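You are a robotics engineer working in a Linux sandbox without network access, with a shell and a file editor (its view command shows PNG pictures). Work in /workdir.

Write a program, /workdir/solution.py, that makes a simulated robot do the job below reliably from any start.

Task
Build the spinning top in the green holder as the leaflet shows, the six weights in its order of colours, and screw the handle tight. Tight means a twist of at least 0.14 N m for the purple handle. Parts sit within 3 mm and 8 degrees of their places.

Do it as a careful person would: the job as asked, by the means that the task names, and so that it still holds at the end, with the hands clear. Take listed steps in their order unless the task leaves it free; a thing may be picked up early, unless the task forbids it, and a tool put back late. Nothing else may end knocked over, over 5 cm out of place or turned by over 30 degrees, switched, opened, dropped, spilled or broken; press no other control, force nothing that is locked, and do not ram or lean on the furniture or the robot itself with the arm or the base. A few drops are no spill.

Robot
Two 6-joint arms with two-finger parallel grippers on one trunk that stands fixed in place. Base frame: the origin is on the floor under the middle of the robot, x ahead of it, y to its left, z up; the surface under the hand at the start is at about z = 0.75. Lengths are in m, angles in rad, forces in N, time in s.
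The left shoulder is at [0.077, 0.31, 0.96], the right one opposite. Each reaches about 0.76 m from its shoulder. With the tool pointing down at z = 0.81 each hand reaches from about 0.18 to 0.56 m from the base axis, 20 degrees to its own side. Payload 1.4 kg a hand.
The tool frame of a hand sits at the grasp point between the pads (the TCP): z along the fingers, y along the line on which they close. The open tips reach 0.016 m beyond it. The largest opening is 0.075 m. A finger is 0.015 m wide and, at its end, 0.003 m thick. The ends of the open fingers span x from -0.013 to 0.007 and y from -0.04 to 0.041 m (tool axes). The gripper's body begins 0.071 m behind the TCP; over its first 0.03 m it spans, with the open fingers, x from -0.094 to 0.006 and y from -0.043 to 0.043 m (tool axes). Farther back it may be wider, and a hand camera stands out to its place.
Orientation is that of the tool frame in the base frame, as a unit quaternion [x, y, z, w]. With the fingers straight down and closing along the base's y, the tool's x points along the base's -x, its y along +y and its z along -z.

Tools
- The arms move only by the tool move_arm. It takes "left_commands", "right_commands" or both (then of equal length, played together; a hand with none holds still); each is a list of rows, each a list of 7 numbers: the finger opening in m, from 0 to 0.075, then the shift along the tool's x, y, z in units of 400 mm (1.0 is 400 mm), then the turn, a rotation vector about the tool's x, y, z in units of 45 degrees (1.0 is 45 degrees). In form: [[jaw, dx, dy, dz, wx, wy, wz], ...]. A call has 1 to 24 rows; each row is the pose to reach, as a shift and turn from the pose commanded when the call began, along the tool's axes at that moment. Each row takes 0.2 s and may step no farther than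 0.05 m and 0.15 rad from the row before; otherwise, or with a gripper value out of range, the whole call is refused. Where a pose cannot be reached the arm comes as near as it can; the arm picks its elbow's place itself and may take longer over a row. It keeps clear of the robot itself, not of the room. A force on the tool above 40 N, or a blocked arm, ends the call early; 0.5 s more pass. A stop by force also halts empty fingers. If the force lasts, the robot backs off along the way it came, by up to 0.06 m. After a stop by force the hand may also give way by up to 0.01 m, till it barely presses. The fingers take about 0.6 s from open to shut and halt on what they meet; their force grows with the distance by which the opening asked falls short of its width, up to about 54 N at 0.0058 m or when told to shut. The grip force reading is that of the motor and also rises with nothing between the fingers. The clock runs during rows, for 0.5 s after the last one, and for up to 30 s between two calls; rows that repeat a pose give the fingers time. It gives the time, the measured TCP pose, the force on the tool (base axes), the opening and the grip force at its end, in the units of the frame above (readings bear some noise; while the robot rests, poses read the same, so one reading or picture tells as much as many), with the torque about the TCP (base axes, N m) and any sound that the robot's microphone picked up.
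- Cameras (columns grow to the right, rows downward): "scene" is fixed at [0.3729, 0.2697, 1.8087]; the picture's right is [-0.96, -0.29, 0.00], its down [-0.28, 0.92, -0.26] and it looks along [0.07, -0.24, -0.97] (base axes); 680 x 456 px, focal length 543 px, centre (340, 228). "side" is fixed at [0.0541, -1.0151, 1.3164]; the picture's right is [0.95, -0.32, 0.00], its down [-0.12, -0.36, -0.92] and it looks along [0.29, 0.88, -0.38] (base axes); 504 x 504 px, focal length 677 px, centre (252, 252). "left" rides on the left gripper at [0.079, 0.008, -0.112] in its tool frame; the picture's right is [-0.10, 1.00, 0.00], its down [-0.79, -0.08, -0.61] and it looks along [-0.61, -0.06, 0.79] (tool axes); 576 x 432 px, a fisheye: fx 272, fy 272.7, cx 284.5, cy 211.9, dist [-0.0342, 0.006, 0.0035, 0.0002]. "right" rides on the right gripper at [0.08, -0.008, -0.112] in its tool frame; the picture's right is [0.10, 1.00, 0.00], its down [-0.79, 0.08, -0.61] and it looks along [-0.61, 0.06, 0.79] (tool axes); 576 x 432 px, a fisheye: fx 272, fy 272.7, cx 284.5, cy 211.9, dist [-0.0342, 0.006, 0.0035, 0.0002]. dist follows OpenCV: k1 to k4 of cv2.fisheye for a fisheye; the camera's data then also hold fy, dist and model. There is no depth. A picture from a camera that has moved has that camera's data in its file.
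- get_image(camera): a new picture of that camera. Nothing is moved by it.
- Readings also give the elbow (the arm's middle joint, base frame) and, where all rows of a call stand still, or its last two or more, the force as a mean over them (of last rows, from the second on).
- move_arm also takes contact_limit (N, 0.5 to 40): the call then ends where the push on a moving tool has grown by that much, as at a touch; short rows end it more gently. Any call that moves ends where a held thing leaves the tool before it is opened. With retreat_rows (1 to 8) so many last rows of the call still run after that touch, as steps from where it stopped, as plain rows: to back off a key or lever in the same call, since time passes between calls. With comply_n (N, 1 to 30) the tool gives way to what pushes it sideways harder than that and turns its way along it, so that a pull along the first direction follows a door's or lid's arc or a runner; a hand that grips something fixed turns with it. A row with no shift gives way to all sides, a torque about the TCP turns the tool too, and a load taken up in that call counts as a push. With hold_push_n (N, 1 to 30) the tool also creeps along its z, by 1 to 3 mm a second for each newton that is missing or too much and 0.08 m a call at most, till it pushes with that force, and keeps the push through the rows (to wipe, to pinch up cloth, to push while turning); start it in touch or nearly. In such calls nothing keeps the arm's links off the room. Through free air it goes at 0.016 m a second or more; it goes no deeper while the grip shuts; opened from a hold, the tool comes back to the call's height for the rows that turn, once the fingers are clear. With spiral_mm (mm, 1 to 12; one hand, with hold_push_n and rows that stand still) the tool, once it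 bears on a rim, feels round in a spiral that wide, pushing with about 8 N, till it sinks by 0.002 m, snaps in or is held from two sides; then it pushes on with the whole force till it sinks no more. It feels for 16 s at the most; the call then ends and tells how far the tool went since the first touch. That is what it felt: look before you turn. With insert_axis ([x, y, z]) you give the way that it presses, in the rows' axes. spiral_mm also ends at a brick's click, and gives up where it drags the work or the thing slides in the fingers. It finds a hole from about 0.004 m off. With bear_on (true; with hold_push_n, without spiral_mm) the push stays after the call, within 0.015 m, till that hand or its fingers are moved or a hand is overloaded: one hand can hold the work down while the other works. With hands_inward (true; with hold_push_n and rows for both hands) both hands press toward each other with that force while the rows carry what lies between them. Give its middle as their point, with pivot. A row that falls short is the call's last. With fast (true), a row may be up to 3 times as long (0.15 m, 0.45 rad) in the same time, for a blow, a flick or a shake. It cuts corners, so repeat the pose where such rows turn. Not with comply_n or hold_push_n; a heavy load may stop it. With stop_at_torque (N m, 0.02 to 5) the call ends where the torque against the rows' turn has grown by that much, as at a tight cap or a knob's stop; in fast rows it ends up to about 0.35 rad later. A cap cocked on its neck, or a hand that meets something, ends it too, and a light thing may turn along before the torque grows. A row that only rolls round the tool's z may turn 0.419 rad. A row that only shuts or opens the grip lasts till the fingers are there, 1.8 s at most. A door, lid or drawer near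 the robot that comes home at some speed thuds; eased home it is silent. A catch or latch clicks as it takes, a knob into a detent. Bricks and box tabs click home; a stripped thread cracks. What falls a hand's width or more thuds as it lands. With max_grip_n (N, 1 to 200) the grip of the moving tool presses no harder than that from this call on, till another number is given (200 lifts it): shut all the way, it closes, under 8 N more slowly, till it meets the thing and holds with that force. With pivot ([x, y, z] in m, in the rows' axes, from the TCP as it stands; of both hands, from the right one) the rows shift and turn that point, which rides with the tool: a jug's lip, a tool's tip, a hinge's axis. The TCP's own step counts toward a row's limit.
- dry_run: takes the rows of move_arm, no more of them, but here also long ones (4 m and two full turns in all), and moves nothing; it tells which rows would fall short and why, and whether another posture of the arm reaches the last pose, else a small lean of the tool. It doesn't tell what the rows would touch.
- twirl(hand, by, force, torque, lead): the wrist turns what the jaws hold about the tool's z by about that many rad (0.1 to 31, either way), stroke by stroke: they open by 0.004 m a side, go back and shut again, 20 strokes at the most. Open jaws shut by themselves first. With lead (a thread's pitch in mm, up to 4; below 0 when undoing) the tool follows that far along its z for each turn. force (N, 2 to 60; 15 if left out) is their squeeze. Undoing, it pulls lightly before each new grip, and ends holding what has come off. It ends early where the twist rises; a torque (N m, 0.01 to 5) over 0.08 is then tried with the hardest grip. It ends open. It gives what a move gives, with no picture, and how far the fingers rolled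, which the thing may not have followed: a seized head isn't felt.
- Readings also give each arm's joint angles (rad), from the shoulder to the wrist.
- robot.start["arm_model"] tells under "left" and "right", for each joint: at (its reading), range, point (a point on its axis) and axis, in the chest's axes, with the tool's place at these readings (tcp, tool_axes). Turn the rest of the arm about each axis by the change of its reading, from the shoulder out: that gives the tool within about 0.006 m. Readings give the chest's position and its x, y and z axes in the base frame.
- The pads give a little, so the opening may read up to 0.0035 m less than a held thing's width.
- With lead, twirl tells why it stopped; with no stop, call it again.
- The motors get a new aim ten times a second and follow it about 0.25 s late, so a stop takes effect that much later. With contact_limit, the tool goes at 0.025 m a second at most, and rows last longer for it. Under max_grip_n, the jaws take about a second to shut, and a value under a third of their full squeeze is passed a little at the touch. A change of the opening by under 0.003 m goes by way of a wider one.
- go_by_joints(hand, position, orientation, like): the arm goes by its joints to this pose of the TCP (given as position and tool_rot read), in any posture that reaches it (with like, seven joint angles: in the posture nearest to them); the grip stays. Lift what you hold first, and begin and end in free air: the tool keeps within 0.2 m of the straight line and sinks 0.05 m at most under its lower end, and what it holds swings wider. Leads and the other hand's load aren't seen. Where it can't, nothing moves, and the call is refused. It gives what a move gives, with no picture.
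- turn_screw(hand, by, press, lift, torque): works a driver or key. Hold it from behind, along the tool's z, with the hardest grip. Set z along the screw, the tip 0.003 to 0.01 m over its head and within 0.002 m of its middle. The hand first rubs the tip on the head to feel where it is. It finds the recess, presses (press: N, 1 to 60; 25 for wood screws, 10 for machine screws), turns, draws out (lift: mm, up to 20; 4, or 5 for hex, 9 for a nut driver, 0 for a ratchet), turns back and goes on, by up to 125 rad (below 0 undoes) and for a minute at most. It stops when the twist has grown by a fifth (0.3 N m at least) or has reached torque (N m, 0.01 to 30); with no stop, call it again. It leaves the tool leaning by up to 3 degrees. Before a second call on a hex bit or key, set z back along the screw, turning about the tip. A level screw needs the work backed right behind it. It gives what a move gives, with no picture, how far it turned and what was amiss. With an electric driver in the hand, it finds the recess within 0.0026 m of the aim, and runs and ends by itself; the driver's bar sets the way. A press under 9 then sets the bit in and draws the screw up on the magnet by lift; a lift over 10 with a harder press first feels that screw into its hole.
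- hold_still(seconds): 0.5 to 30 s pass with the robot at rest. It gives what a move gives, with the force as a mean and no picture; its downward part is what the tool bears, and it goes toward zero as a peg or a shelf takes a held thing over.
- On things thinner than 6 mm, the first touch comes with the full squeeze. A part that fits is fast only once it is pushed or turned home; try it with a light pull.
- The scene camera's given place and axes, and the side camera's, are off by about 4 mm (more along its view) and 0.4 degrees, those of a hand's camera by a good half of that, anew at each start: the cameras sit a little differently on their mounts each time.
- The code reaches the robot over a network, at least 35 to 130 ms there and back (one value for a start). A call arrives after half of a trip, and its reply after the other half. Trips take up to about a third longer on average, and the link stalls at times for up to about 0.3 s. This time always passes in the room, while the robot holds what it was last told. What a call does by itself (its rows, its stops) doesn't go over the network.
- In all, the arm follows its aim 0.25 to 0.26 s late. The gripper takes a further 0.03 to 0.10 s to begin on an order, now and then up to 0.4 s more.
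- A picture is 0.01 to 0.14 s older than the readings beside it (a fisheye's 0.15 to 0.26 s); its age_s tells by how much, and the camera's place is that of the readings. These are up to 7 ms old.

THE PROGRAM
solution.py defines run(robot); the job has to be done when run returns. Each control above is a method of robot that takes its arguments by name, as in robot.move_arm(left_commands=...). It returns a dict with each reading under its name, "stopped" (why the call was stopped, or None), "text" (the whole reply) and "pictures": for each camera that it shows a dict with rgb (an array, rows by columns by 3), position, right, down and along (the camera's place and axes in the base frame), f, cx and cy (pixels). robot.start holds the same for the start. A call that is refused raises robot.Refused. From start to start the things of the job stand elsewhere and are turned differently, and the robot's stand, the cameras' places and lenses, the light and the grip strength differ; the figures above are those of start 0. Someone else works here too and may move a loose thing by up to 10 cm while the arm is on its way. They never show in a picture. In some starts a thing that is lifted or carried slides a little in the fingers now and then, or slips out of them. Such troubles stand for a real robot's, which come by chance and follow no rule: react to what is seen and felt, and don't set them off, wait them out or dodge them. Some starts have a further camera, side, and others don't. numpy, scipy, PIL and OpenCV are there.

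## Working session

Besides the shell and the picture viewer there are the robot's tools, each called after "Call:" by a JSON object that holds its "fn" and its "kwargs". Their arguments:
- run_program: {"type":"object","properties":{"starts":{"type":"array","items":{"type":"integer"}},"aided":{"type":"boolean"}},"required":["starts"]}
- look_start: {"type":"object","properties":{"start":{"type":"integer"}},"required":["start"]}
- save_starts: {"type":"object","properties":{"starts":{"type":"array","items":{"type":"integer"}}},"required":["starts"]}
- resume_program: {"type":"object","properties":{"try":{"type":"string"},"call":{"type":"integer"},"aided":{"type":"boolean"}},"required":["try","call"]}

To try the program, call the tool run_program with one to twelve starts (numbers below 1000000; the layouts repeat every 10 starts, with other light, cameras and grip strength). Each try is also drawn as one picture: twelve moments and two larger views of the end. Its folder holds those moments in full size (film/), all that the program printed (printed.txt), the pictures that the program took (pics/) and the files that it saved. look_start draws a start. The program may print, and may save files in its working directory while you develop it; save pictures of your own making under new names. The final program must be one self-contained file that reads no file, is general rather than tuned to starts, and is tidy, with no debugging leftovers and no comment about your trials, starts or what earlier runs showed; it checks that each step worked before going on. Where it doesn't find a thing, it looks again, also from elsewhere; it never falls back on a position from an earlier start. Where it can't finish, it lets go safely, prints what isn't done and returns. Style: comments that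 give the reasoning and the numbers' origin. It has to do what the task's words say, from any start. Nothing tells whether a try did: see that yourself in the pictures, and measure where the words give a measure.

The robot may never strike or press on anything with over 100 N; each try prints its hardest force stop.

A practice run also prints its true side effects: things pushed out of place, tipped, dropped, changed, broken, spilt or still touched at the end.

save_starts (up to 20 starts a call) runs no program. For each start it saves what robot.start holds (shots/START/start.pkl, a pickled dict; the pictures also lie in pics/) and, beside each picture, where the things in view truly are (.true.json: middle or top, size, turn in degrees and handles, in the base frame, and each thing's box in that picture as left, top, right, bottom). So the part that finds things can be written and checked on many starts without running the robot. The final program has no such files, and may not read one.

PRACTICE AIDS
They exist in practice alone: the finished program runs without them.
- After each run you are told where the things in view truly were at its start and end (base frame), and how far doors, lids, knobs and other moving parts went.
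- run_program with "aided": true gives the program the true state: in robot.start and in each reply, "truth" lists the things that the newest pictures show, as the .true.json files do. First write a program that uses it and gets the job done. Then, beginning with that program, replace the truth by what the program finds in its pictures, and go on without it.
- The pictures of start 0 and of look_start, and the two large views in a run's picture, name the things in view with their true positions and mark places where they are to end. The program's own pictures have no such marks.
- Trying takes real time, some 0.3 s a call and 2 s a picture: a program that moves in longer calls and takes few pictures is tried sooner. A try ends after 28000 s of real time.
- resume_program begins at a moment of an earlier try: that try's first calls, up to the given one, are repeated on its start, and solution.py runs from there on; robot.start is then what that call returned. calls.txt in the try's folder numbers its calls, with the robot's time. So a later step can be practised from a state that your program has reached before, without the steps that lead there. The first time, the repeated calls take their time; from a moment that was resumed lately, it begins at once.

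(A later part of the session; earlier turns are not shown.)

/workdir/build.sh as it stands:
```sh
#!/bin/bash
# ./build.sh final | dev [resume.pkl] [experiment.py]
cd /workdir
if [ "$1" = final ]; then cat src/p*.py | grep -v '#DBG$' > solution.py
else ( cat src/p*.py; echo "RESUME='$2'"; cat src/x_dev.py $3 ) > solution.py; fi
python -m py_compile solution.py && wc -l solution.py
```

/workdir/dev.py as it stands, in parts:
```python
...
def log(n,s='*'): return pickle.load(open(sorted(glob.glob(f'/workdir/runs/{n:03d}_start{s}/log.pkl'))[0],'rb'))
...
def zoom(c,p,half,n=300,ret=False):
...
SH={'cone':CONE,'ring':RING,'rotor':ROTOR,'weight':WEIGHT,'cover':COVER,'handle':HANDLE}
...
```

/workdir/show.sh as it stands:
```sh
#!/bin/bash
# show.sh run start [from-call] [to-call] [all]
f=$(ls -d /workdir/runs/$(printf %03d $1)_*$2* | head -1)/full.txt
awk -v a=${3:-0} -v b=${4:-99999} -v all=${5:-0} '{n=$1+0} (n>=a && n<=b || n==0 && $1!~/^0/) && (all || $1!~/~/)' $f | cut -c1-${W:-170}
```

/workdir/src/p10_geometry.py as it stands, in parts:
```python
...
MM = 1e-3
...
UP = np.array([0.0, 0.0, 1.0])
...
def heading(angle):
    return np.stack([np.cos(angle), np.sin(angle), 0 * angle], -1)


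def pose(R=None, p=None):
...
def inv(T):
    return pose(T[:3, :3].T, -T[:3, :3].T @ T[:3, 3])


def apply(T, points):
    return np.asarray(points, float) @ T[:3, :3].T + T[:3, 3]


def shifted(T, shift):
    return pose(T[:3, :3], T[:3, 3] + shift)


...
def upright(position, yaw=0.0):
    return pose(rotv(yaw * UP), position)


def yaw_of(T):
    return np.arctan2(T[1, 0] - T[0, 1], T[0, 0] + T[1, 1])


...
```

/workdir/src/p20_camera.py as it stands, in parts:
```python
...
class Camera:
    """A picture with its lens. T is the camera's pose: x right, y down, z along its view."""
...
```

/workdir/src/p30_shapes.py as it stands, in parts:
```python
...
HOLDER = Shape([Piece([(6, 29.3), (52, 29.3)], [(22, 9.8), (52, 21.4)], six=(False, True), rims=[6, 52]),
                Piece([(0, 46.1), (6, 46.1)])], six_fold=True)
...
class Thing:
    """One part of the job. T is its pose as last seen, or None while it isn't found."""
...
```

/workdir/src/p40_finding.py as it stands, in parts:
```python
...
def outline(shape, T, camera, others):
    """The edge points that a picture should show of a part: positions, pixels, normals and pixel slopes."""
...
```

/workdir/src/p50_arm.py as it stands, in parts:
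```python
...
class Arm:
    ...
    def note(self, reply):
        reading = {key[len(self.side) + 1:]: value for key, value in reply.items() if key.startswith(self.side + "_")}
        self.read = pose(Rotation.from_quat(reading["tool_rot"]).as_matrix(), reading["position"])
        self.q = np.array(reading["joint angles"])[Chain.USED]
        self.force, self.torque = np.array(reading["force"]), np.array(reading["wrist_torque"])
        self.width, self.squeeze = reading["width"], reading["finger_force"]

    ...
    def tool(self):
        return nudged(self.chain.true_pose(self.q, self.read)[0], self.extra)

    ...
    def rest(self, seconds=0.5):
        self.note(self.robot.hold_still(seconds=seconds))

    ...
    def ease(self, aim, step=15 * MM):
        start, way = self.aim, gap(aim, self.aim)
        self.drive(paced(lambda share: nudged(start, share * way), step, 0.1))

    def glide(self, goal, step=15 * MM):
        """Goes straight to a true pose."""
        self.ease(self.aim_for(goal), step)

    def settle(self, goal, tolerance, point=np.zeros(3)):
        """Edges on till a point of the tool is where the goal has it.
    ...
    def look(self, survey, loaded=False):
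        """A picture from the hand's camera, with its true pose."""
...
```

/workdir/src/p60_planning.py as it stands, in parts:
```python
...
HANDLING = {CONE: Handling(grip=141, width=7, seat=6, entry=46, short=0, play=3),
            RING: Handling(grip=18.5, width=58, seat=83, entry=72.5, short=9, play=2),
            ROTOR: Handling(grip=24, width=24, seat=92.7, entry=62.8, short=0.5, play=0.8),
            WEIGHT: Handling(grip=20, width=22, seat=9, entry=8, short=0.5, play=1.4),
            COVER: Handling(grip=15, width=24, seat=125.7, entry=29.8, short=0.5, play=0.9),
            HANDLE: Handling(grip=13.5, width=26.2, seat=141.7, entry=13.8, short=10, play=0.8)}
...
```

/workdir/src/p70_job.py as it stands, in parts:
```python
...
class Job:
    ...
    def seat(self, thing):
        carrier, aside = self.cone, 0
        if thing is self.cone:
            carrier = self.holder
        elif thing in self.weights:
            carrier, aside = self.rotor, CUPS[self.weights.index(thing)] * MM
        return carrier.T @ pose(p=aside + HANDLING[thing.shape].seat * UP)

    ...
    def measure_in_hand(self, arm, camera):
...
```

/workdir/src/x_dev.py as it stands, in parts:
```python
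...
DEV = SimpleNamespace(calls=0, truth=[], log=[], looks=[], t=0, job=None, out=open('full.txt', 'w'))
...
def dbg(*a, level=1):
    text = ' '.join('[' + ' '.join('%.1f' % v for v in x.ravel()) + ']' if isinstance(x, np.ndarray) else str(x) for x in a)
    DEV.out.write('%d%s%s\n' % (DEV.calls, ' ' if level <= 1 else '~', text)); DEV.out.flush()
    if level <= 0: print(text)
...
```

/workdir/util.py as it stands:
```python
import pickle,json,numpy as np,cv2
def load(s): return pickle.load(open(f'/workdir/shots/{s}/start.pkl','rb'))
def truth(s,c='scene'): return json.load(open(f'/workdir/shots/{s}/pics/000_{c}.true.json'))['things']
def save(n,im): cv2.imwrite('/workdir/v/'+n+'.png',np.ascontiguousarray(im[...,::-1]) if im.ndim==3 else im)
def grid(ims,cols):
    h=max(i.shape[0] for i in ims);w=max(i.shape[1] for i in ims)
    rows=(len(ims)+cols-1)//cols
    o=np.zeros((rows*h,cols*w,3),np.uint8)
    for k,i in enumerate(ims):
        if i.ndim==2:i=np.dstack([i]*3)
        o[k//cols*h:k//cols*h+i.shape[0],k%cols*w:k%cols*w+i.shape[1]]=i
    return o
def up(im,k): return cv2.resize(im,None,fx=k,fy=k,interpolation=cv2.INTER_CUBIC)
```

Call:
{"fn": "resume_program", "kwargs": {"try": "012_start1", "call": 354, "aided": true}}

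```text
start 1: the program ran to its end; ended at 989 s after 279 calls; force stops 0; side effects: none; picture: runs/014_start1/film.png
truly, at the start (base frame, m): orange cone middle [0.336, 0.106, 0.777], turned 6.0 degrees; white ring middle [0.467, 0.073, 0.758], turned 66.0 degrees; green rotor middle [0.597, 0.154, 0.766], turned 75.0 degrees; red weight middle [0.42, -0.156, 0.761], turned 106.0 degrees; yellow weight middle [0.568, -0.176, 0.761], turned 71.0 degrees; blue weight middle [0.436, -0.313, 0.761], turned -129.0 degrees; red weight middle [0.462, -0.209, 0.761], turned -166.0 degrees; yellow weight middle [0.56, -0.012, 0.761], turned -71.0 degrees; blue weight middle [0.411, -0.215, 0.761], turned 85.0 degrees; clear cover middle [0.665, -0.059, 0.758], turned 107.0 degrees; purple handle middle [0.362, -0.151, 0.778], turned -11.0 degrees; brown cone middle [0.6, -0.311, 0.772], turned -10.0 degrees; brown cone middle [0.597, -0.459, 0.772], turned 174.0 degrees; brown cone middle [0.7, -0.311, 0.772], turned -2.0 degrees
truly, at the end (base frame, m): orange cone middle [0.45, -0.05, 0.834], turned 32.0 degrees; green rotor middle [0.45, -0.05, 0.865], turned 33.0 degrees; red weight middle [0.484, -0.027, 0.87], turned 160.0 degrees; yellow weight middle [0.447, -0.01, 0.87], turned 115.0 degrees; blue weight middle [0.414, -0.032, 0.87], turned -92.0 degrees; red weight middle [0.417, -0.072, 0.87], turned -146.0 degrees; yellow weight middle [0.453, -0.09, 0.87], turned -3.0 degrees; blue weight middle [0.486, -0.068, 0.87], turned 80.0 degrees; clear cover middle [0.451, -0.05, 0.89], turned 106.0 degrees; purple handle middle [0.45, -0.05, 0.927], turned -24.0 degrees; brown cone middle [0.6, -0.311, 0.772], turned -10.0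 degrees; brown cone middle [0.7, -0.311, 0.772], turned -2.0 degrees; leaflet middle [0.867, 0.031, 0.883], turned -96.0 degrees
calls 633 t 988.8 cpu 9
```

```bash
cd /workdir && W=250 ./show.sh 14 start1
```

```text
360   free 9.11 [(0.834, 28.0), (0.865, 29.0), (0.934, -95.0)] grip 12
368   free 8.81 [(0.834, 28.0), (0.865, 29.0), (0.933, 126.0)] grip 12
376   free 7.77 [(0.834, 28.0), (0.865, 29.0), (0.933, -12.0)] grip 12
385   free 7.33 [(0.834, 29.0), (0.865, 30.0), (0.932, -148.0)] grip 12
394   free 7.06 [(0.834, 28.0), (0.865, 29.0), (0.932, 73.0)] grip 12
403   free 6.51 [(0.834, 29.0), (0.865, 30.0), (0.931, -67.0)] grip 12
412   free 5.87 [(0.834, 28.0), (0.865, 29.0), (0.931, 153.0)] grip 12
419   free 5.58 [(0.834, 28.0), (0.865, 29.0), (0.931, 14.0)] grip 12
429   free 5.20 [(0.834, 29.0), (0.865, 29.0), (0.93, -125.0)] grip 12
439   free 4.66 [(0.834, 28.0), (0.865, 29.0), (0.93, 97.0)] grip 12
450   free 4.00 [(0.834, 29.0), (0.865, 29.0), (0.929, -39.0)] grip 12
458   free 3.56 [(0.834, 30.0), (0.865, 30.0), (0.929, -179.0)] grip 12
465   free 2.90 [(0.834, 28.0), (0.865, 29.0), (0.928, 41.0)] grip 12
474   free 2.58 [(0.834, 28.0), (0.865, 29.0), (0.928, -98.0)] grip 12
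485   free 2.14 [(0.834, 28.0), (0.865, 29.0), (0.927, 122.0)] grip 12
490 CHECKPOINT near t=750 cpu=5
498 stroke sq 11.4 [9.0 9.0 10.0 13.0 10.0 5.0 5.0] rest [-10.0 14.0 -1.0] [2.5 2.5 3.0]
502   free 1.51 [(0.834, 30.0), (0.865, 30.0), (0.927, -5.0)] grip 6
509   ! move_arm ['stopped in row 5 (right hand): the held thing left the tool; the commanded pose is now the measured one']
512 stroke sq 5.0 [7.0 7.0 14.0 8.0 -3.0 10.0 8.0] rest [8.0 3.0 7.0] [-1.9 -3.7 0.4]
516   free 1.65 [(0.834, 28.0), (0.865, 28.0), (0.927, -15.0)] grip 6
529 stroke sq 5.0 [17.0 9.0 17.0 5.0 10.0 0.0 9.0] rest [5.0 0.0 6.0] [-1.6 -4.2 -0.3]
533   free 1.48 [(0.834, 28.0), (0.865, 28.0), (0.927, -18.0)] grip 6
544 stroke sq 5.0 [15.0 8.0 19.0 6.0 16.0 7.0 3.0] rest [-1.0 -3.0 4.0] [-2.7 -4.5 -0.1]
548   free 1.41 [(0.834, 28.0), (0.865, 28.0), (0.927, -18.0)] grip 6
562 stroke sq 5.8 [11.0 7.0 19.0 11.0 13.0 8.0 6.0] rest [-4.0 -7.0 4.0] [-2.7 -4.1 0.2]
566   free 1.43 [(0.834, 28.0), (0.865, 28.0), (0.927, -18.0)] grip 10
574   ! move_arm ['stopped in row 5 (right hand): the held thing left the tool; the commanded pose is now the measured one']
577 stroke sq 6.8 [13.0 6.0 15.0 11.0 2.0 6.0 7.0] rest [1.0 -7.0 7.0] [-2.6 -4.0 -2.1]
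581   free 1.54 [(0.834, 28.0), (0.865, 28.0), (0.927, -18.0)] grip 15
592 stroke sq 10.7 [23.0 14.0 14.0 13.0 2.0 11.0 17.0] rest [-11.0 0.0 7.0] [-1.0 -3.5 0.9]
596   free 1.27 [(0.834, 30.0), (0.865, 28.0), (0.927, -19.0)] grip 20
607 stroke sq 16.2 [26.0 26.0 21.0 24.0 28.0 19.0 19.0] rest [-4.0 -2.0 17.0] [-3.3 -3.7 -0.1]
611   free 1.49 [(0.834, 30.0), (0.865, 28.0), (0.927, -26.0)] grip 30
622 stroke sq 26.7 [11.0 46.0 24.0 15.0 -2.0 14.0 25.0] rest [-20.0 16.0 19.0] [-1.0 -3.7 1.9]
626   free 1.09 [(0.834, 30.0), (0.865, 29.0), (0.927, -26.0)] grip 200
631 55.8 [-30.0 22.0 72.0] [3.6 0.3 9.5]
633 calls 633 t 988.8 cpu 9
```

```bash
cd /workdir
cat > src/x4.py <<'E'
def experiment(job):
    arm=job.out;thing=arm.held;how=HANDLING[thing.shape]
    S=job.seat(thing);T=arm.tool@arm.hold;S=S@upright([0,0,0],yaw_of(inv(S)@T))
    goal=lambda rise,off=0:shifted(S@pose(p=rise*UP)@inv(arm.hold),off)
    def where():return (apply(inv(S),(arm.tool@arm.hold)[:3,3])-how.entry*UP)/MM
    for k,r in enumerate((1,1.5,1.5,2,2,2.5,3,3,4)):
        off=r*MM*heading(np.array(k*2.4))
        arm.glide(goal(how.entry+4*MM,off));arm.settle(goal(how.entry+3*MM,off),0.6*MM,arm.hold[:3,3]);a=where()
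        arm.glide(goal(how.entry-7*MM,off),4*MM);arm.rest();b=where()
        dbg('off',r,'%.1f'%np.hypot(*a[:2]),a,b,arm.force)
        if b[2]>-3:
            arm.ease(shifted(arm.aim,5*MM*UP))
            r=arm.robot.move_arm(**{arm.side+'_commands':[[0.0]*7]*2},hold_push_n=5,spiral_mm=6,insert_axis=(-arm.tool[2,:3]).tolist());arm.note(r)
            arm.aim=pose(arm.aim[:3,:3],arm.read[:3,3]);c=where();arm.rest();dbg('  spiral',c,where(),arm.force,r['t'])
        arm.glide(shifted(arm.tool,(6-where()[2])*MM*UP))
        cam=arm.look(job.survey);job.measure_in_hand(arm,cam)
E
./build.sh dev /workdir/runs/012_start7/cp111.pkl src/x4.py
```

```text
1380 solution.py
```

Call:
{"fn": "resume_program", "kwargs": {"try": "012_start7", "call": 111, "aided": true}}

```text
start 7: the program ran to its end; ended at 252 s after 71 calls; force stops 0; side effects: top rotor is still touched; picture: runs/015_start7/film.png
truly, at the start (base frame, m): orange cone middle [0.336, 0.206, 0.777], turned 6.0 degrees; white ring middle [0.446, 0.249, 0.758], turned 4.0 degrees; green rotor middle [0.62, 0.109, 0.766], turned -59.0 degrees; red weight middle [0.4, -0.108, 0.761], turned 3.0 degrees; yellow weight middle [0.466, -0.08, 0.761], turned -84.0 degrees; blue weight middle [0.437, -0.194, 0.761], turned -161.0 degrees; red weight middle [0.42, -0.242, 0.761], turned 84.0 degrees; yellow weight middle [0.354, 0.065, 0.761], turned -145.0 degrees; blue weight middle [0.351, -0.145, 0.761], turned 10.0 degrees; clear cover middle [0.58, -0.045, 0.758], turned -11.0 degrees; purple handle middle [0.505, 0.163, 0.778], turned -127.0 degrees; glue bottle middle [0.57, -0.5, 0.804], turned -80.0 degrees; cone holder middle [0.555, -0.61, 0.776], turned -90.0 degrees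; brown cone middle [0.597, -0.359, 0.772], turned 174.0 degrees
truly, at the end (base frame, m): orange cone middle [0.451, 0.05, 0.834], turned 30.0 degrees; white ring middle [0.451, 0.05, 0.847], turned -30.0 degrees; green rotor middle [0.453, 0.051, 0.913], turned -85.0 degrees; red weight middle [0.4, -0.108, 0.761], turned 3.0 degrees; yellow weight middle [0.466, -0.08, 0.761], turned -84.0 degrees; blue weight middle [0.437, -0.194, 0.761], turned -161.0 degrees; red weight middle [0.42, -0.242, 0.761], turned 84.0 degrees; yellow weight middle [0.354, 0.065, 0.761], turned -145.0 degrees; blue weight middle [0.351, -0.145, 0.761], turned 10.0 degrees; clear cover middle [0.58, -0.045, 0.758], turned -11.0 degrees; purple handle middle [0.505, 0.163, 0.778], turned -127.0 degrees; brown cone middle [0.6, -0.211, 0.772], turned -10.0 degrees; glue bottle middle [0.57, -0.5, 0.804], turned -80.0 degrees; cone holder middle [0.555, -0.61, 0.776], turned -90.0 degrees; brown cone middle [0.597, -0.359, 0.772], turned 174.0 degrees; brown cone middle [0.7, -0.211, 0.772], turned -2.0 degrees
calls 182 t 251.5 cpu 3
```

```bash
cd /workdir && W=330 ./show.sh 15 start7; ./build.sh dev /workdir/runs/012_start7/cp341.pkl src/x4.py
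```

```text
115 off 1 0.7 [0.5 0.5 3.6] [0.4 0.2 -6.1] [-0.4 -0.3 0.9]
117   in hand 0.03 0.03 [0.0 -0.0 -0.1 -0.1 -0.1 0.0] err(0.7 -0.3 19.5)z912 t0.3/0 21
122 off 1.5 1.9 [-1.9 0.5 2.8] [-1.9 0.5 -6.9] [-0.5 0.4 -1.7]
124   in hand 0.02 0.02 [-0.2 -0.1 -0.0 0.1 -0.3 0.0] err(1.1 0.0 19.0)z913 t0.2/1 22
132 off 1.5 2.4 [1.9 -1.5 3.1] [0.5 -0.4 -7.1] [0.6 0.1 0.6]
134   in hand 0.02 0.02 [0.1 -0.0 -0.2 0.2 0.2 0.1] err(1.2 -0.5 19.2)z914 t0.6/1 19
140 off 2 2.1 [0.1 2.1 2.4] [0.1 1.6 -6.7] [2.1 -1.0 1.3]
142   in hand 0.00 0.02 [-0.1 0.2 0.1 -0.3 -0.2 -0.2] err(1.1 -0.0 19.2)z913 t0.5/0 22
149 off 2 2.5 [-2.1 -1.3 2.9] [-1.6 -0.6 -5.1] [-0.1 0.9 1.2]
151   in hand 0.03 0.02 [-0.1 -0.0 -0.1 0.2 -0.0 0.0] err(1.5 0.1 19.2)z912 t0.5/1 19
159 off 2.5 2.5 [2.4 -0.7 2.1] [2.5 0.5 -6.6] [0.8 0.3 -0.1]
161   in hand 0.01 0.03 [0.2 0.1 -0.0 -0.2 0.4 0.1] err(0.8 -0.6 18.4)z913 t1.0/1 20
164 off 3 3.1 [-2.1 2.3 3.1] [-2.2 2.9 -5.4] [2.3 -2.3 2.0]
166   in hand 0.03 0.02 [0.2 -0.1 0.0 0.1 0.3 0.2] err(1.2 -0.5 18.9)z915 t0.6/1 22
174 off 3 3.5 [-1.2 -3.3 1.3] [0.2 -2.2 -5.1] [1.4 0.3 0.5]
176   in hand 0.02 0.02 [-0.3 -0.0 0.1 0.1 -0.5 0.1] err(1.4 0.1 19.3)z914 t0.3/0 20
180 off 4 4.0 [2.3 3.3 3.0] [1.6 2.2 -6.5] [-0.9 -0.2 0.0]
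182   in hand 0.02 0.01 [-0.0 0.2 0.2 -0.1 -0.0 -0.1] err(1.2 -0.8 19.2)z913 t0.8/1 21
182 calls 182 t 251.5 cpu 3
1380 solution.py
```

Call:
{"fn": "resume_program", "kwargs": {"try": "012_start7", "call": 341, "aided": true}}

```text
start 7: the program ran to its end; ended at 601 s after 84 calls; force stops 0; side effects: top grip is still touched; picture: runs/016_start7/film.png
truly, at the start (base frame, m): orange cone middle [0.336, 0.206, 0.777], turned 6.0 degrees; white ring middle [0.446, 0.249, 0.758], turned 4.0 degrees; green rotor middle [0.62, 0.109, 0.766], turned -59.0 degrees; red weight middle [0.4, -0.108, 0.761], turned 3.0 degrees; yellow weight middle [0.466, -0.08, 0.761], turned -84.0 degrees; blue weight middle [0.437, -0.194, 0.761], turned -161.0 degrees; red weight middle [0.42, -0.242, 0.761], turned 84.0 degrees; yellow weight middle [0.354, 0.065, 0.761], turned -145.0 degrees; blue weight middle [0.351, -0.145, 0.761], turned 10.0 degrees; clear cover middle [0.58, -0.045, 0.758], turned -11.0 degrees; purple handle middle [0.505, 0.163, 0.778], turned -127.0 degrees; glue bottle middle [0.57, -0.5, 0.804], turned -80.0 degrees; cone holder middle [0.555, -0.61, 0.776], turned -90.0 degrees; brown cone middle [0.597, -0.359, 0.772], turned 174.0 degrees
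truly, at the end (base frame, m): orange cone middle [0.448, 0.048, 0.839], turned 30.0 degrees; white ring middle [0.448, 0.048, 0.852], turned -30.0 degrees; green rotor middle [0.448, 0.047, 0.871], turned -152.0 degrees; red weight middle [0.412, 0.067, 0.88], turned -43.0 degrees; yellow weight middle [0.412, 0.026, 0.879], turned -180.0 degrees; blue weight middle [0.447, 0.085, 0.881], turned -173.0 degrees; red weight middle [0.488, -0.242, 0.761], turned 92.0 degrees; yellow weight middle [0.484, 0.066, 0.876], turned 146.0 degrees; blue weight middle [0.446, 0.004, 0.878], turned -59.0 degrees; clear cover middle [0.448, 0.046, 0.902], turned 7.0 degrees; purple handle middle [0.448, 0.045, 0.94], turned -142.0 degrees; brown cone middle [0.6, -0.211, 0.772], turned -10.0 degrees; glue bottle middle [0.57, -0.5, 0.804], turned -80.0 degrees; cone holder middle [0.555, -0.61, 0.776], turned -90.0 degrees; brown cone middle [0.597, -0.359, 0.772], turned 174.0 degrees; brown cone middle [0.7, -0.211, 0.772], turned -2.0 degrees
calls 425 t 601.2 cpu 3
```

```bash
cd /workdir && W=330 ./show.sh 16 start7 | grep -v "in hand"; ./show.sh 12 start7 255 266
```

```text
346 off 1 1.2 [1.2 0.1 3.4] [3.5 -0.8 -0.5] [-2.2 1.9 9.1]
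348   ! move_arm ['the left tool went since the first touch: [0.0034, 0.0012, -0.0001]']
349   spiral [6.8 2.0 -0.8] [8.6 2.7 -0.6] [-5.1 2.3 9.2] 485.0
355 off 1.5 1.4 [-1.2 0.6 2.9] [1.8 0.3 0.8] [2.0 -0.6 12.6]
357   ! move_arm ['the left tool went since the first touch: [-0.005, -0.001, -0.0054]', 'stopped in row 2 (left hand): it sank and bears again, or is held from two sides; the commanded pose is now the measured one']
358   spiral [-2.7 -1.9 -3.1] [-2.8 -2.0 -3.2] [-0.5 1.6 2.1] 506.8
368 off 1.5 1.5 [-0.4 -1.5 3.0] [-1.1 -0.8 -3.8] [1.5 0.1 6.5]
374 off 2 1.9 [0.8 1.8 3.1] [-1.1 2.0 -3.9] [3.1 -3.0 6.0]
381 off 2 2.0 [-1.6 -1.1 3.5] [-3.1 -0.8 -4.0] [1.8 -0.8 4.3]
391 off 2.5 1.0 [1.0 -0.2 2.3] [0.7 -0.7 -4.0] [-0.5 0.8 4.8]
401 off 3 2.2 [-1.2 1.9 3.0] [-0.9 3.1 -3.8] [-4.6 2.5 0.4]
410 off 3 2.9 [-1.0 -2.7 3.4] [-1.6 -1.6 -4.0] [-5.7 4.6 2.0]
420 off 4 2.9 [1.7 2.3 2.8] [5.0 0.5 -1.8] [-2.2 2.2 3.9]
422   ! move_arm ['the left tool went since the first touch: [-0.0077, -0.0003, -0.0022]']
423   spiral [-2.3 -4.0 -3.2] [-2.3 -4.0 -3.4] [3.2 0.8 2.8] 598.9
425 calls 425 t 601.2 cpu 3
255 PLACED yellow weight 0.58 [-3.2 1.3 0.1 1.0 1.0 -0.0] err(0.2 2.6 0.7)z870 t2.5/1 [446.9 92.0 859.9]
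255 CHECKPOINT red weight t=343 cpu=33
255  plan red weight right cost 0.6 lean 30 twist -0
259   hover 0.70 err(0.7 1.8 -0.2)z761 t0.0/0
262   at grip 0.29 err(-67.1 1.8 -0.2)z761 t0.0/0
266   shut 0.0 38.5 [0.6 0.2 0.6]
```

```bash
cd /workdir && cat >> dev.py <<'E'
def rdir(n,s=''): return sorted(glob.glob(f'/workdir/runs/{n:03d}_start{s}*'))[0]
def looks(n,s=''):
    d=rdir(n,s);L,K=pickle.load(open(d+'/log.pkl','rb'))
    F=[f for f in sorted(glob.glob(d+'/pics/*_left.png')+glob.glob(d+'/pics/*_right.png'),key=lambda f:int(f.split('/')[-1].split('_')[0]))][-len(K):]
    out={}
    for k,f in zip(K,F):
        k['file']=f;out[k['call']]=SimpleNamespace(**k)
    return out,L
def cam(k):
    p=json.load(open(k.file[:-4]+'.json'));p['rgb']=cv2.imread(k.file)[...,::-1].copy();c=Camera(p);c.T=k.T;c.mount=k.mount;c.jaw=k.jaw;return c
def thingsof(k):
    o=[]
    for i,(n,T,b) in enumerate(k.things):
        w=n.split();t=Thing(n,dict(SH,holder=HOLDER)[w[1]],'pale' if w[0] in('white','clear') else w[0]);t.T=k.tool@k.hold if i==k.held else T;t.built_in=b;o.append(t)
    return o
def bright(im): return np.clip(im*(215/np.percentile(im,97)),0,255).astype(np.uint8)
def overlay(c,th,p,half,n=400,only=None):
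    im,f=zoom(c,p,half,n,True);im=bright(im)
    for t in (th if only is None else only):
        if t.T is None or np.linalg.norm(t.centre-p)>half*3:continue
        P=outline(t.shape,t.T,c,[x for x in th if x is not t])[0]
        for u in f(P):cv2.circle(im,(int(u[0]*16),int(u[1]*16)),8,(255,0,255),-1,cv2.LINE_AA,4)
    return im
E
python - <<'E'
from dev import *
ims=[]
for n,s,idx in ((12,7,None),(15,7,(0,-1)),(16,7,(0,1,-1))):
    K,L=looks(n,s);ks=list(K.values())
    sel=[[k for k in ks if k.call<=111][-1]] if idx is None else [ks[i] for i in idx]
    for k in sel: ims.append(overlay(cam(k),thingsof(k),k.tool[:3,3]-.03*UP,.07,400,[]));print(n,k.call,k.jaw,[(t['name'].split()[1],t['centre'][2],t['yaw']) for t in k.truth if t['name'].split()[1] in('rotor','cover','handle') or t['name']=='orange cone'])
    if idx:print([(c,r.get('left_width'),r.get('left_finger_force')) for c,_,_,r in L[:4]])
save('a',grid(ims,3))
E
./show.sh 16 start7 | grep "in hand"
```

```text
12 109 0.0216 [('cone', 0.834, 30.0), ('rotor', 0.912, -85.0), ('cover', 0.758, -11.0), ('handle', 0.778, -127.0)]
15 117 0.0216 [('cone', 0.834, 30.0), ('rotor', 0.912, -85.0), ('cover', 0.758, -11.0), ('handle', 0.778, -127.0)]
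15 182 0.0216 [('cone', 0.834, 30.0), ('rotor', 0.913, -85.0), ('cover', 0.758, -11.0), ('handle', 0.778, -127.0)]
[(112, 0.0216, 50.1), (113, 0.0216, 50.0), (114, 0.0216, 50.1), (115, 0.0216, 50.0)]
16 351 0.0246 [('cone', 0.834, 30.0), ('rotor', 0.865, -152.0), ('cover', 0.897, 7.0), ('handle', 0.94, -141.0)]
16 360 0.0246 [('cone', 0.839, 30.0), ('rotor', 0.87, -152.0), ('cover', 0.902, 7.0), ('handle', 0.939, -141.0)]
16 425 0.0246 [('cone', 0.839, 30.0), ('rotor', 0.871, -152.0), ('cover', 0.902, 7.0), ('handle', 0.94, -142.0)]
[(342, 0.0246, 50.1), (343, 0.0246, 50.0), (344, 0.0246, 49.9), (345, 0.0246, 49.8)]
351   in hand 0.31 0.49 [-0.9 -0.0 -0.7 0.0 -0.1 -0.0] err(0.3 2.9 0.9)z940 t0.9/1 28
360   in hand 0.46 0.48 [0.2 0.0 -0.3 0.1 1.2 -0.0] err(0.3 2.3 1.3)z939 t1.5/0 33
370   in hand 0.50 0.51 [0.1 -0.0 0.1 0.0 0.7 -0.0] err(0.1 2.9 0.7)z940 t1.4/0 32
376   in hand 0.49 0.50 [0.1 0.0 -0.1 0.0 0.6 -0.0] err(-0.5 2.4 0.9)z939 t1.1/0 30
383   in hand 0.48 0.49 [0.1 0.0 -0.1 -0.0 0.8 0.0] err(-0.5 2.6 1.3)z940 t0.7/1 32
393   in hand 0.49 0.50 [0.2 0.1 -0.3 -0.0 1.1 0.0] err(-0.1 3.1 1.2)z941 t1.8/1 29
403   in hand 0.51 0.52 [0.1 0.0 -0.1 0.0 0.8 -0.0] err(-0.1 2.6 1.7)z940 t0.6/0 28
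412   in hand 0.52 0.52 [0.1 -0.0 -0.2 0.0 0.3 -0.0] err(-0.7 2.9 1.0)z940 t1.0/0 27
425   in hand 0.42 0.51 [0.2 0.0 -0.2 -0.4 2.5 0.2] err(-0.9 3.5 0.9)z940 t1.1/1 26
```

View /workdir/v/a.png

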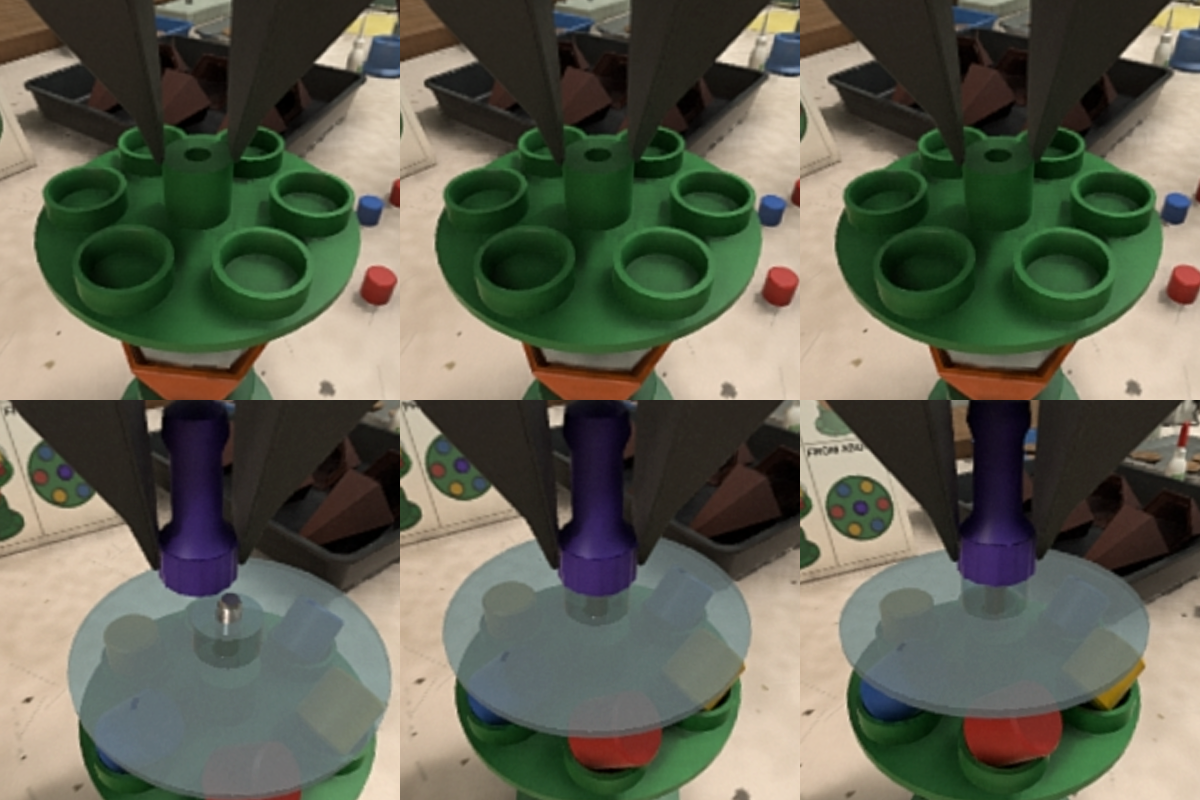

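```bash
cd /workdir && ls runs/016_start7/film runs/016_start7/pics | grep -v json | head -30 | tr '\n' ' '; ./show.sh 12 start7 93 120 | cut -c1-130; ./show.sh 12 start7 120 | grep "in hand" | awk '{print $1,$4,$5,$12,$13,$14}' | tr '\n' ';'; python - <<'E'
from dev import *
d=rdir(16,7);F=sorted(glob.glob(d+'/film/*'));
ims=[cv2.imread(f)[...,::-1] for f in F];print(ims[0].shape)
h,w=ims[0].shape[:2]
save('a',grid([up(i[int(h*.4):int(h*.65),int(w*.38):int(w*.58)],2) for i in ims[:8]],4))
E
```

```text
runs/016_start7/film: 00_168s.png 01_187s.png 02_209s.png 03_248s.png 04_276s.png 05_310s.png 06_348s.png 07_387s.png 08_430s.png 09_511s.png 10_568s.png 11_601s.png  runs/016_start7/pics: 395_left.png 404_left.png 415_left.png 421_left.png 428_left.png 439_left.png 449_left.png 459_left.png 473_left.png 93 PLACED white ring 0.66 [-0.2 0.4 1.2 -0.5 -0.5 -0.6] err(0.9 0.6 0.4)z847 t0.4/0 [450.9 50.6 839.8]
93 CHECKPOINT green rotor t=146 cpu=20
93  plan green rotor left cost 0.9 lean 30 twist 0
96   hover 0.58 err(2.4 0.4 0.5)z766 t0.0/0
99   at grip 0.53 err(2.3 0.5 0.5)z766 t0.0/0
101   shut 0.0223 50.4 [5.4 -2.4 0.9]
103   in hand 0.40 0.45 [0.1 0.4 -0.9 -0.2 -0.4 -0.2] err(2.0 1.0 0.3)z788 t0.2/0 13
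106   in hand 0.01 0.02 [-0.1 -0.2 0.1 -0.2 0.1 0.0] err(1.0 -0.3 18.9)z931 t0.9/0 16
106   top [-0.2 0.2 -0.0 -0.1 -0.1 -0.1] err(0.6 0.9 0.4)z847 t0.5/0
109   in hand 0.03 0.02 [-0.1 -0.1 -0.1 -0.1 -0.2 0.2] err(1.2 -0.0 19.2)z912 t0.4/1 19
109   top [-0.1 0.1 0.0 0.2 0.1 0.4] err(0.7 0.7 0.4)z847 t0.3/0
111 CHECKPOINT entry t=169 cpu=22
113   down to 57.8 [-0.7 -0.5 1.1 -0.3 0.1 -0.3] [0.2 -0.4 0.9]
115   down to 0.5 [0.1 -0.6 13.3 -0.6 -0.6 -0.4] [-5.4 5.6 24.6]
116   in hand 0.04 0.05 [0.3 -0.1 -0.1 0.2 0.4 0.1] err(0.8 0.0 19.2)z865 t0.7/1 19
120 PLACED green rotor 0.49 [0.2 0.0 1.6 -0.3 -0.1 0.2] err(1.3 0.2 0.3)z866 t0.2/0 [451.2 50.2 849.8]
120 CHECKPOINT blue weight t=179 cpu=23
120  plan blue weight left cost 0.0 lean 24 twist 0
129 0.31 0.56 err(1.1 -0.1 -0.8)z784;132 0.49 0.53 err(1.7 -0.4 -0.7)z899;135 0.51 0.55 err(1.6 -0.4 -0.5)z882;145 0.34 0.35 err(1.2 -0.4 -0.8)z871;160 0.43 0.66 err(1.3 1.0 -1.1)z784;163 0.60 0.66 err(1.6 1.6 -0.2)z901;165 0.65 0.65 err(1.2 1.8 0.2)z879;170 0.46 0.48 err(0.8 1.5 0.3)z870;183 0.37 0.54 err(1.0 1.8 -0.1)z784;186 0.44 0.58 err(0.6 1.3 0.6)z900;189 0.62 0.63 err(0.7 0.8 0.1)z881;195 0.42 0.44 err(0.8 1.2 0.4)z871;208 0.43 0.59 err(2.0 1.4 -0.2)z784;211 0.47 0.58 err(0.1 1.1 0.1)z898;215 0.54 0.59 err(0.5 1.9 0.2)z883;222 0.39 0.40 err(1.1 1.4 -0.5)z871;238 0.52 0.62 err(1.0 1.0 -0.6)z785;241 0.58 0.61 err(2.0 0.9 -0.3)z901;243 0.60 0.60 err(2.2 0.5 -0.7)z884;251 0.46 0.47 err(1.7 1.3 -0.2)z872;268 0.00 0.00 err(-67.5 1.5 25.6)z761;271 0.00 0.00 err(69.2 44.6 25.3)z869;275 0.00 0.00 err(71.1 44.1 11.7)z869;281 0.00 0.00 err(72.1 43.8 -1.6)z869;297 0.54 0.67 err(1.3 2.1 -0.6)z781;300 0.59 0.60 err(0.4 1.3 1.2)z938;302 0.58 0.58 err(0.2 1.3 1.2)z921;310 0.52 0.52 err(0.3 2.0 0.4)z890;328 0.56 0.65 err(-0.1 3.5 0.6)z800;331 0.52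 0.52 err(-0.2 2.5 0.9)z958;337 0.49 0.49 err(-0.2 2.4 1.0)z940;346 0.50 0.52 err(0.2 2.1 1.0)z934;(400, 640, 3)
```

View /workdir/v/a.png

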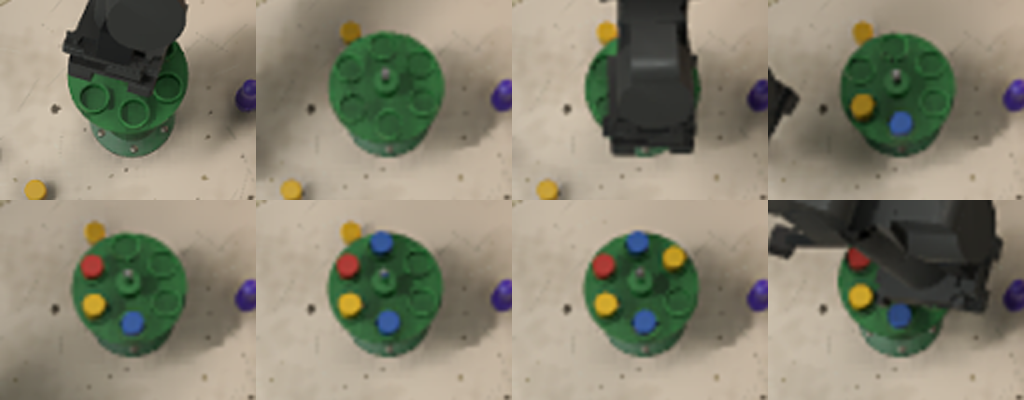

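```bash
cd /workdir && cat > src/x4.py <<'E'
def experiment(job):
    arm=job.out;thing=arm.held;how=HANDLING[thing.shape]
    S=job.seat(thing);T=arm.tool@arm.hold;S=S@upright([0,0,0],yaw_of(inv(S)@T))
    goal=lambda rise,off=0:shifted(S@pose(p=rise*UP)@inv(arm.hold),off)
    def where():return (apply(inv(S),(arm.tool@arm.hold)[:3,3])-how.entry*UP)/MM
    def st(tag):
        arm.rest();arm.look(job.survey,True)
        dbg(tag,where(),arm.force,[(t['name'].split()[1][:3],*[round(x*1000) for x in t['centre']],t['yaw'],t['tilt']) for t in DEV.truth if t['name'] in('purple handle','orange cone','green rotor','clear cover')])
    st('begin')
    off=1*MM*heading(np.array(0))
    arm.glide(goal(how.entry+4*MM,off));arm.settle(goal(how.entry+3*MM,off),0.6*MM,arm.hold[:3,3]);st('above')
    for k in range(5):
        arm.ease(shifted(arm.aim,-2*MM*UP));st('down')
    if where()[2]>-3:
        arm.ease(shifted(arm.aim,5*MM*UP));st('eased')
        r=arm.robot.move_arm(**{arm.side+'_commands':[[0.0]*7]*2},hold_push_n=5,spiral_mm=6,insert_axis=(-arm.tool[2,:3]).tolist());arm.note(r);st('spiral')
        arm.aim=pose(arm.aim[:3,:3],arm.read[:3,3])
    for k in range(4):
        arm.ease(shifted(arm.aim,3*MM*UP));st('up')
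E
./build.sh dev /workdir/runs/012_start7/cp341.pkl src/x4.py
```

```text
1383 solution.py
```

Call:
{"fn": "resume_program", "kwargs": {"try": "012_start7", "call": 341, "aided": true}}

```text
start 7: the program ran to its end; ended at 516 s after 42 calls; force stops 0; side effects: top grip is still touched; picture: runs/017_start7/film.png
truly, at the start (base frame, m): orange cone middle [0.336, 0.206, 0.777], turned 6.0 degrees; white ring middle [0.446, 0.249, 0.758], turned 4.0 degrees; green rotor middle [0.62, 0.109, 0.766], turned -59.0 degrees; red weight middle [0.4, -0.108, 0.761], turned 3.0 degrees; yellow weight middle [0.466, -0.08, 0.761], turned -84.0 degrees; blue weight middle [0.437, -0.194, 0.761], turned -161.0 degrees; red weight middle [0.42, -0.242, 0.761], turned 84.0 degrees; yellow weight middle [0.354, 0.065, 0.761], turned -145.0 degrees; blue weight middle [0.351, -0.145, 0.761], turned 10.0 degrees; clear cover middle [0.58, -0.045, 0.758], turned -11.0 degrees; purple handle middle [0.505, 0.163, 0.778], turned -127.0 degrees; glue bottle middle [0.57, -0.5, 0.804], turned -80.0 degrees; cone holder middle [0.555, -0.61, 0.776], turned -90.0 degrees; brown cone middle [0.597, -0.359, 0.772], turned 174.0 degrees
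truly, at the end (base frame, m): orange cone middle [0.45, 0.051, 0.834], turned 30.0 degrees; green rotor middle [0.45, 0.051, 0.865], turned -153.0 degrees; red weight middle [0.414, 0.072, 0.874], turned -43.0 degrees; yellow weight middle [0.415, 0.031, 0.875], turned -179.0 degrees; blue weight middle [0.45, 0.089, 0.874], turned -172.0 degrees; red weight middle [0.488, -0.242, 0.761], turned 92.0 degrees; yellow weight middle [0.487, 0.07, 0.869], turned 146.0 degrees; blue weight middle [0.449, 0.009, 0.875], turned -55.0 degrees; clear cover middle [0.451, 0.052, 0.897], turned 6.0 degrees; purple handle middle [0.459, 0.062, 0.941], turned -142.0 degrees; brown cone middle [0.6, -0.211, 0.772], turned -10.0 degrees; glue bottle middle [0.57, -0.5, 0.804], turned -80.0 degrees; cone holder middle [0.555, -0.61, 0.776], turned -90.0 degrees; brown cone middle [0.597, -0.359, 0.772], turned 174.0 degrees; brown cone middle [0.7, -0.211, 0.772], turned -2.0 degrees; leaflet middle [0.884, 0.124, 0.883], turned -98.0 degrees
calls 383 t 515.4 cpu 4
```

```bash
cd /workdir && W=330 ./show.sh 17 start7 | tr -d "',"
```

```text
343 begin [0.2 -0.2 4.7] [-2.1 1.1 -1.0] [(con 450 50 834 30.0 0) (rot 449 50 865 -153.0 0) (cov 450 51 897 6.0 0) (han 452 49 943 -142.0 2)]
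350 above [1.0 0.9 3.6] [0.7 -0.8 0.7] [(con 450 50 834 30.0 0) (rot 449 50 865 -153.0 0) (cov 450 51 897 6.0 0) (han 453 50 941 -142.0 1)]
353 down [0.7 1.0 2.6] [0.8 -0.9 0.2] [(con 450 50 834 30.0 0) (rot 449 50 865 -153.0 0) (cov 450 51 897 6.0 0) (han 453 50 940 -142.0 1)]
356 down [2.8 0.5 1.9] [0.2 -0.2 3.3] [(con 450 50 834 30.0 0) (rot 450 49 865 -153.0 0) (cov 451 50 897 6.0 1) (han 454 49 940 -142.0 1)]
359 down [3.6 0.2 1.9] [3.7 -1.2 6.3] [(con 451 49 834 30.0 1) (rot 451 49 865 -153.0 1) (cov 452 49 897 6.0 2) (han 455 49 940 -142.0 2)]
362 down [4.3 0.0 1.9] [1.0 -1.0 8.4] [(con 451 49 834 30.0 1) (rot 451 49 865 -152.0 1) (cov 452 49 897 7.0 2) (han 455 49 940 -142.0 2)]
365 down [4.9 -0.1 2.0] [2.1 -0.6 10.8] [(con 451 49 834 30.0 1) (rot 451 49 865 -152.0 1) (cov 452 49 897 7.0 2) (han 456 48 940 -142.0 2)]
368 eased [4.8 0.1 2.0] [-3.0 1.7 2.3] [(con 451 49 834 30.0 1) (rot 451 49 865 -152.0 1) (cov 452 49 897 7.0 2) (han 456 48 940 -142.0 2)]
369   ! move_arm [the left tool went since the first touch: [0.0015 0.0043 -0.0003]]
371 spiral [5.5 3.6 1.8] [-4.1 -0.2 9.0] [(con 451 50 834 30.0 1) (rot 451 51 865 -152.0 1) (cov 452 51 897 7.0 2) (han 458 53 940 -142.0 4)]
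374 up [5.7 4.6 1.7] [-6.0 1.6 5.1] [(con 451 50 834 30.0 1) (rot 451 51 865 -152.0 1) (cov 452 51 897 7.0 2) (han 458 54 940 -142.0 4)]
377 up [5.8 7.2 1.7] [-4.4 0.2 2.8] [(con 451 50 834 30.0 1) (rot 451 51 865 -152.0 1) (cov 452 51 897 7.0 2) (han 459 56 940 -142.0 3)]
380 up [4.5 12.7 1.6] [-5.7 2.6 -0.9] [(con 450 51 834 30.0 1) (rot 450 51 865 -153.0 1) (cov 451 52 897 6.0 1) (han 459 61 939 -142.0 2)]
383 up [3.9 14.5 3.2] [-2.9 0.8 -1.7] [(con 450 51 834 30.0 1) (rot 450 51 865 -153.0 1) (cov 451 52 897 6.0 1) (han 459 62 941 -142.0 1)]
383 calls 383 t 515.4 cpu 4
```

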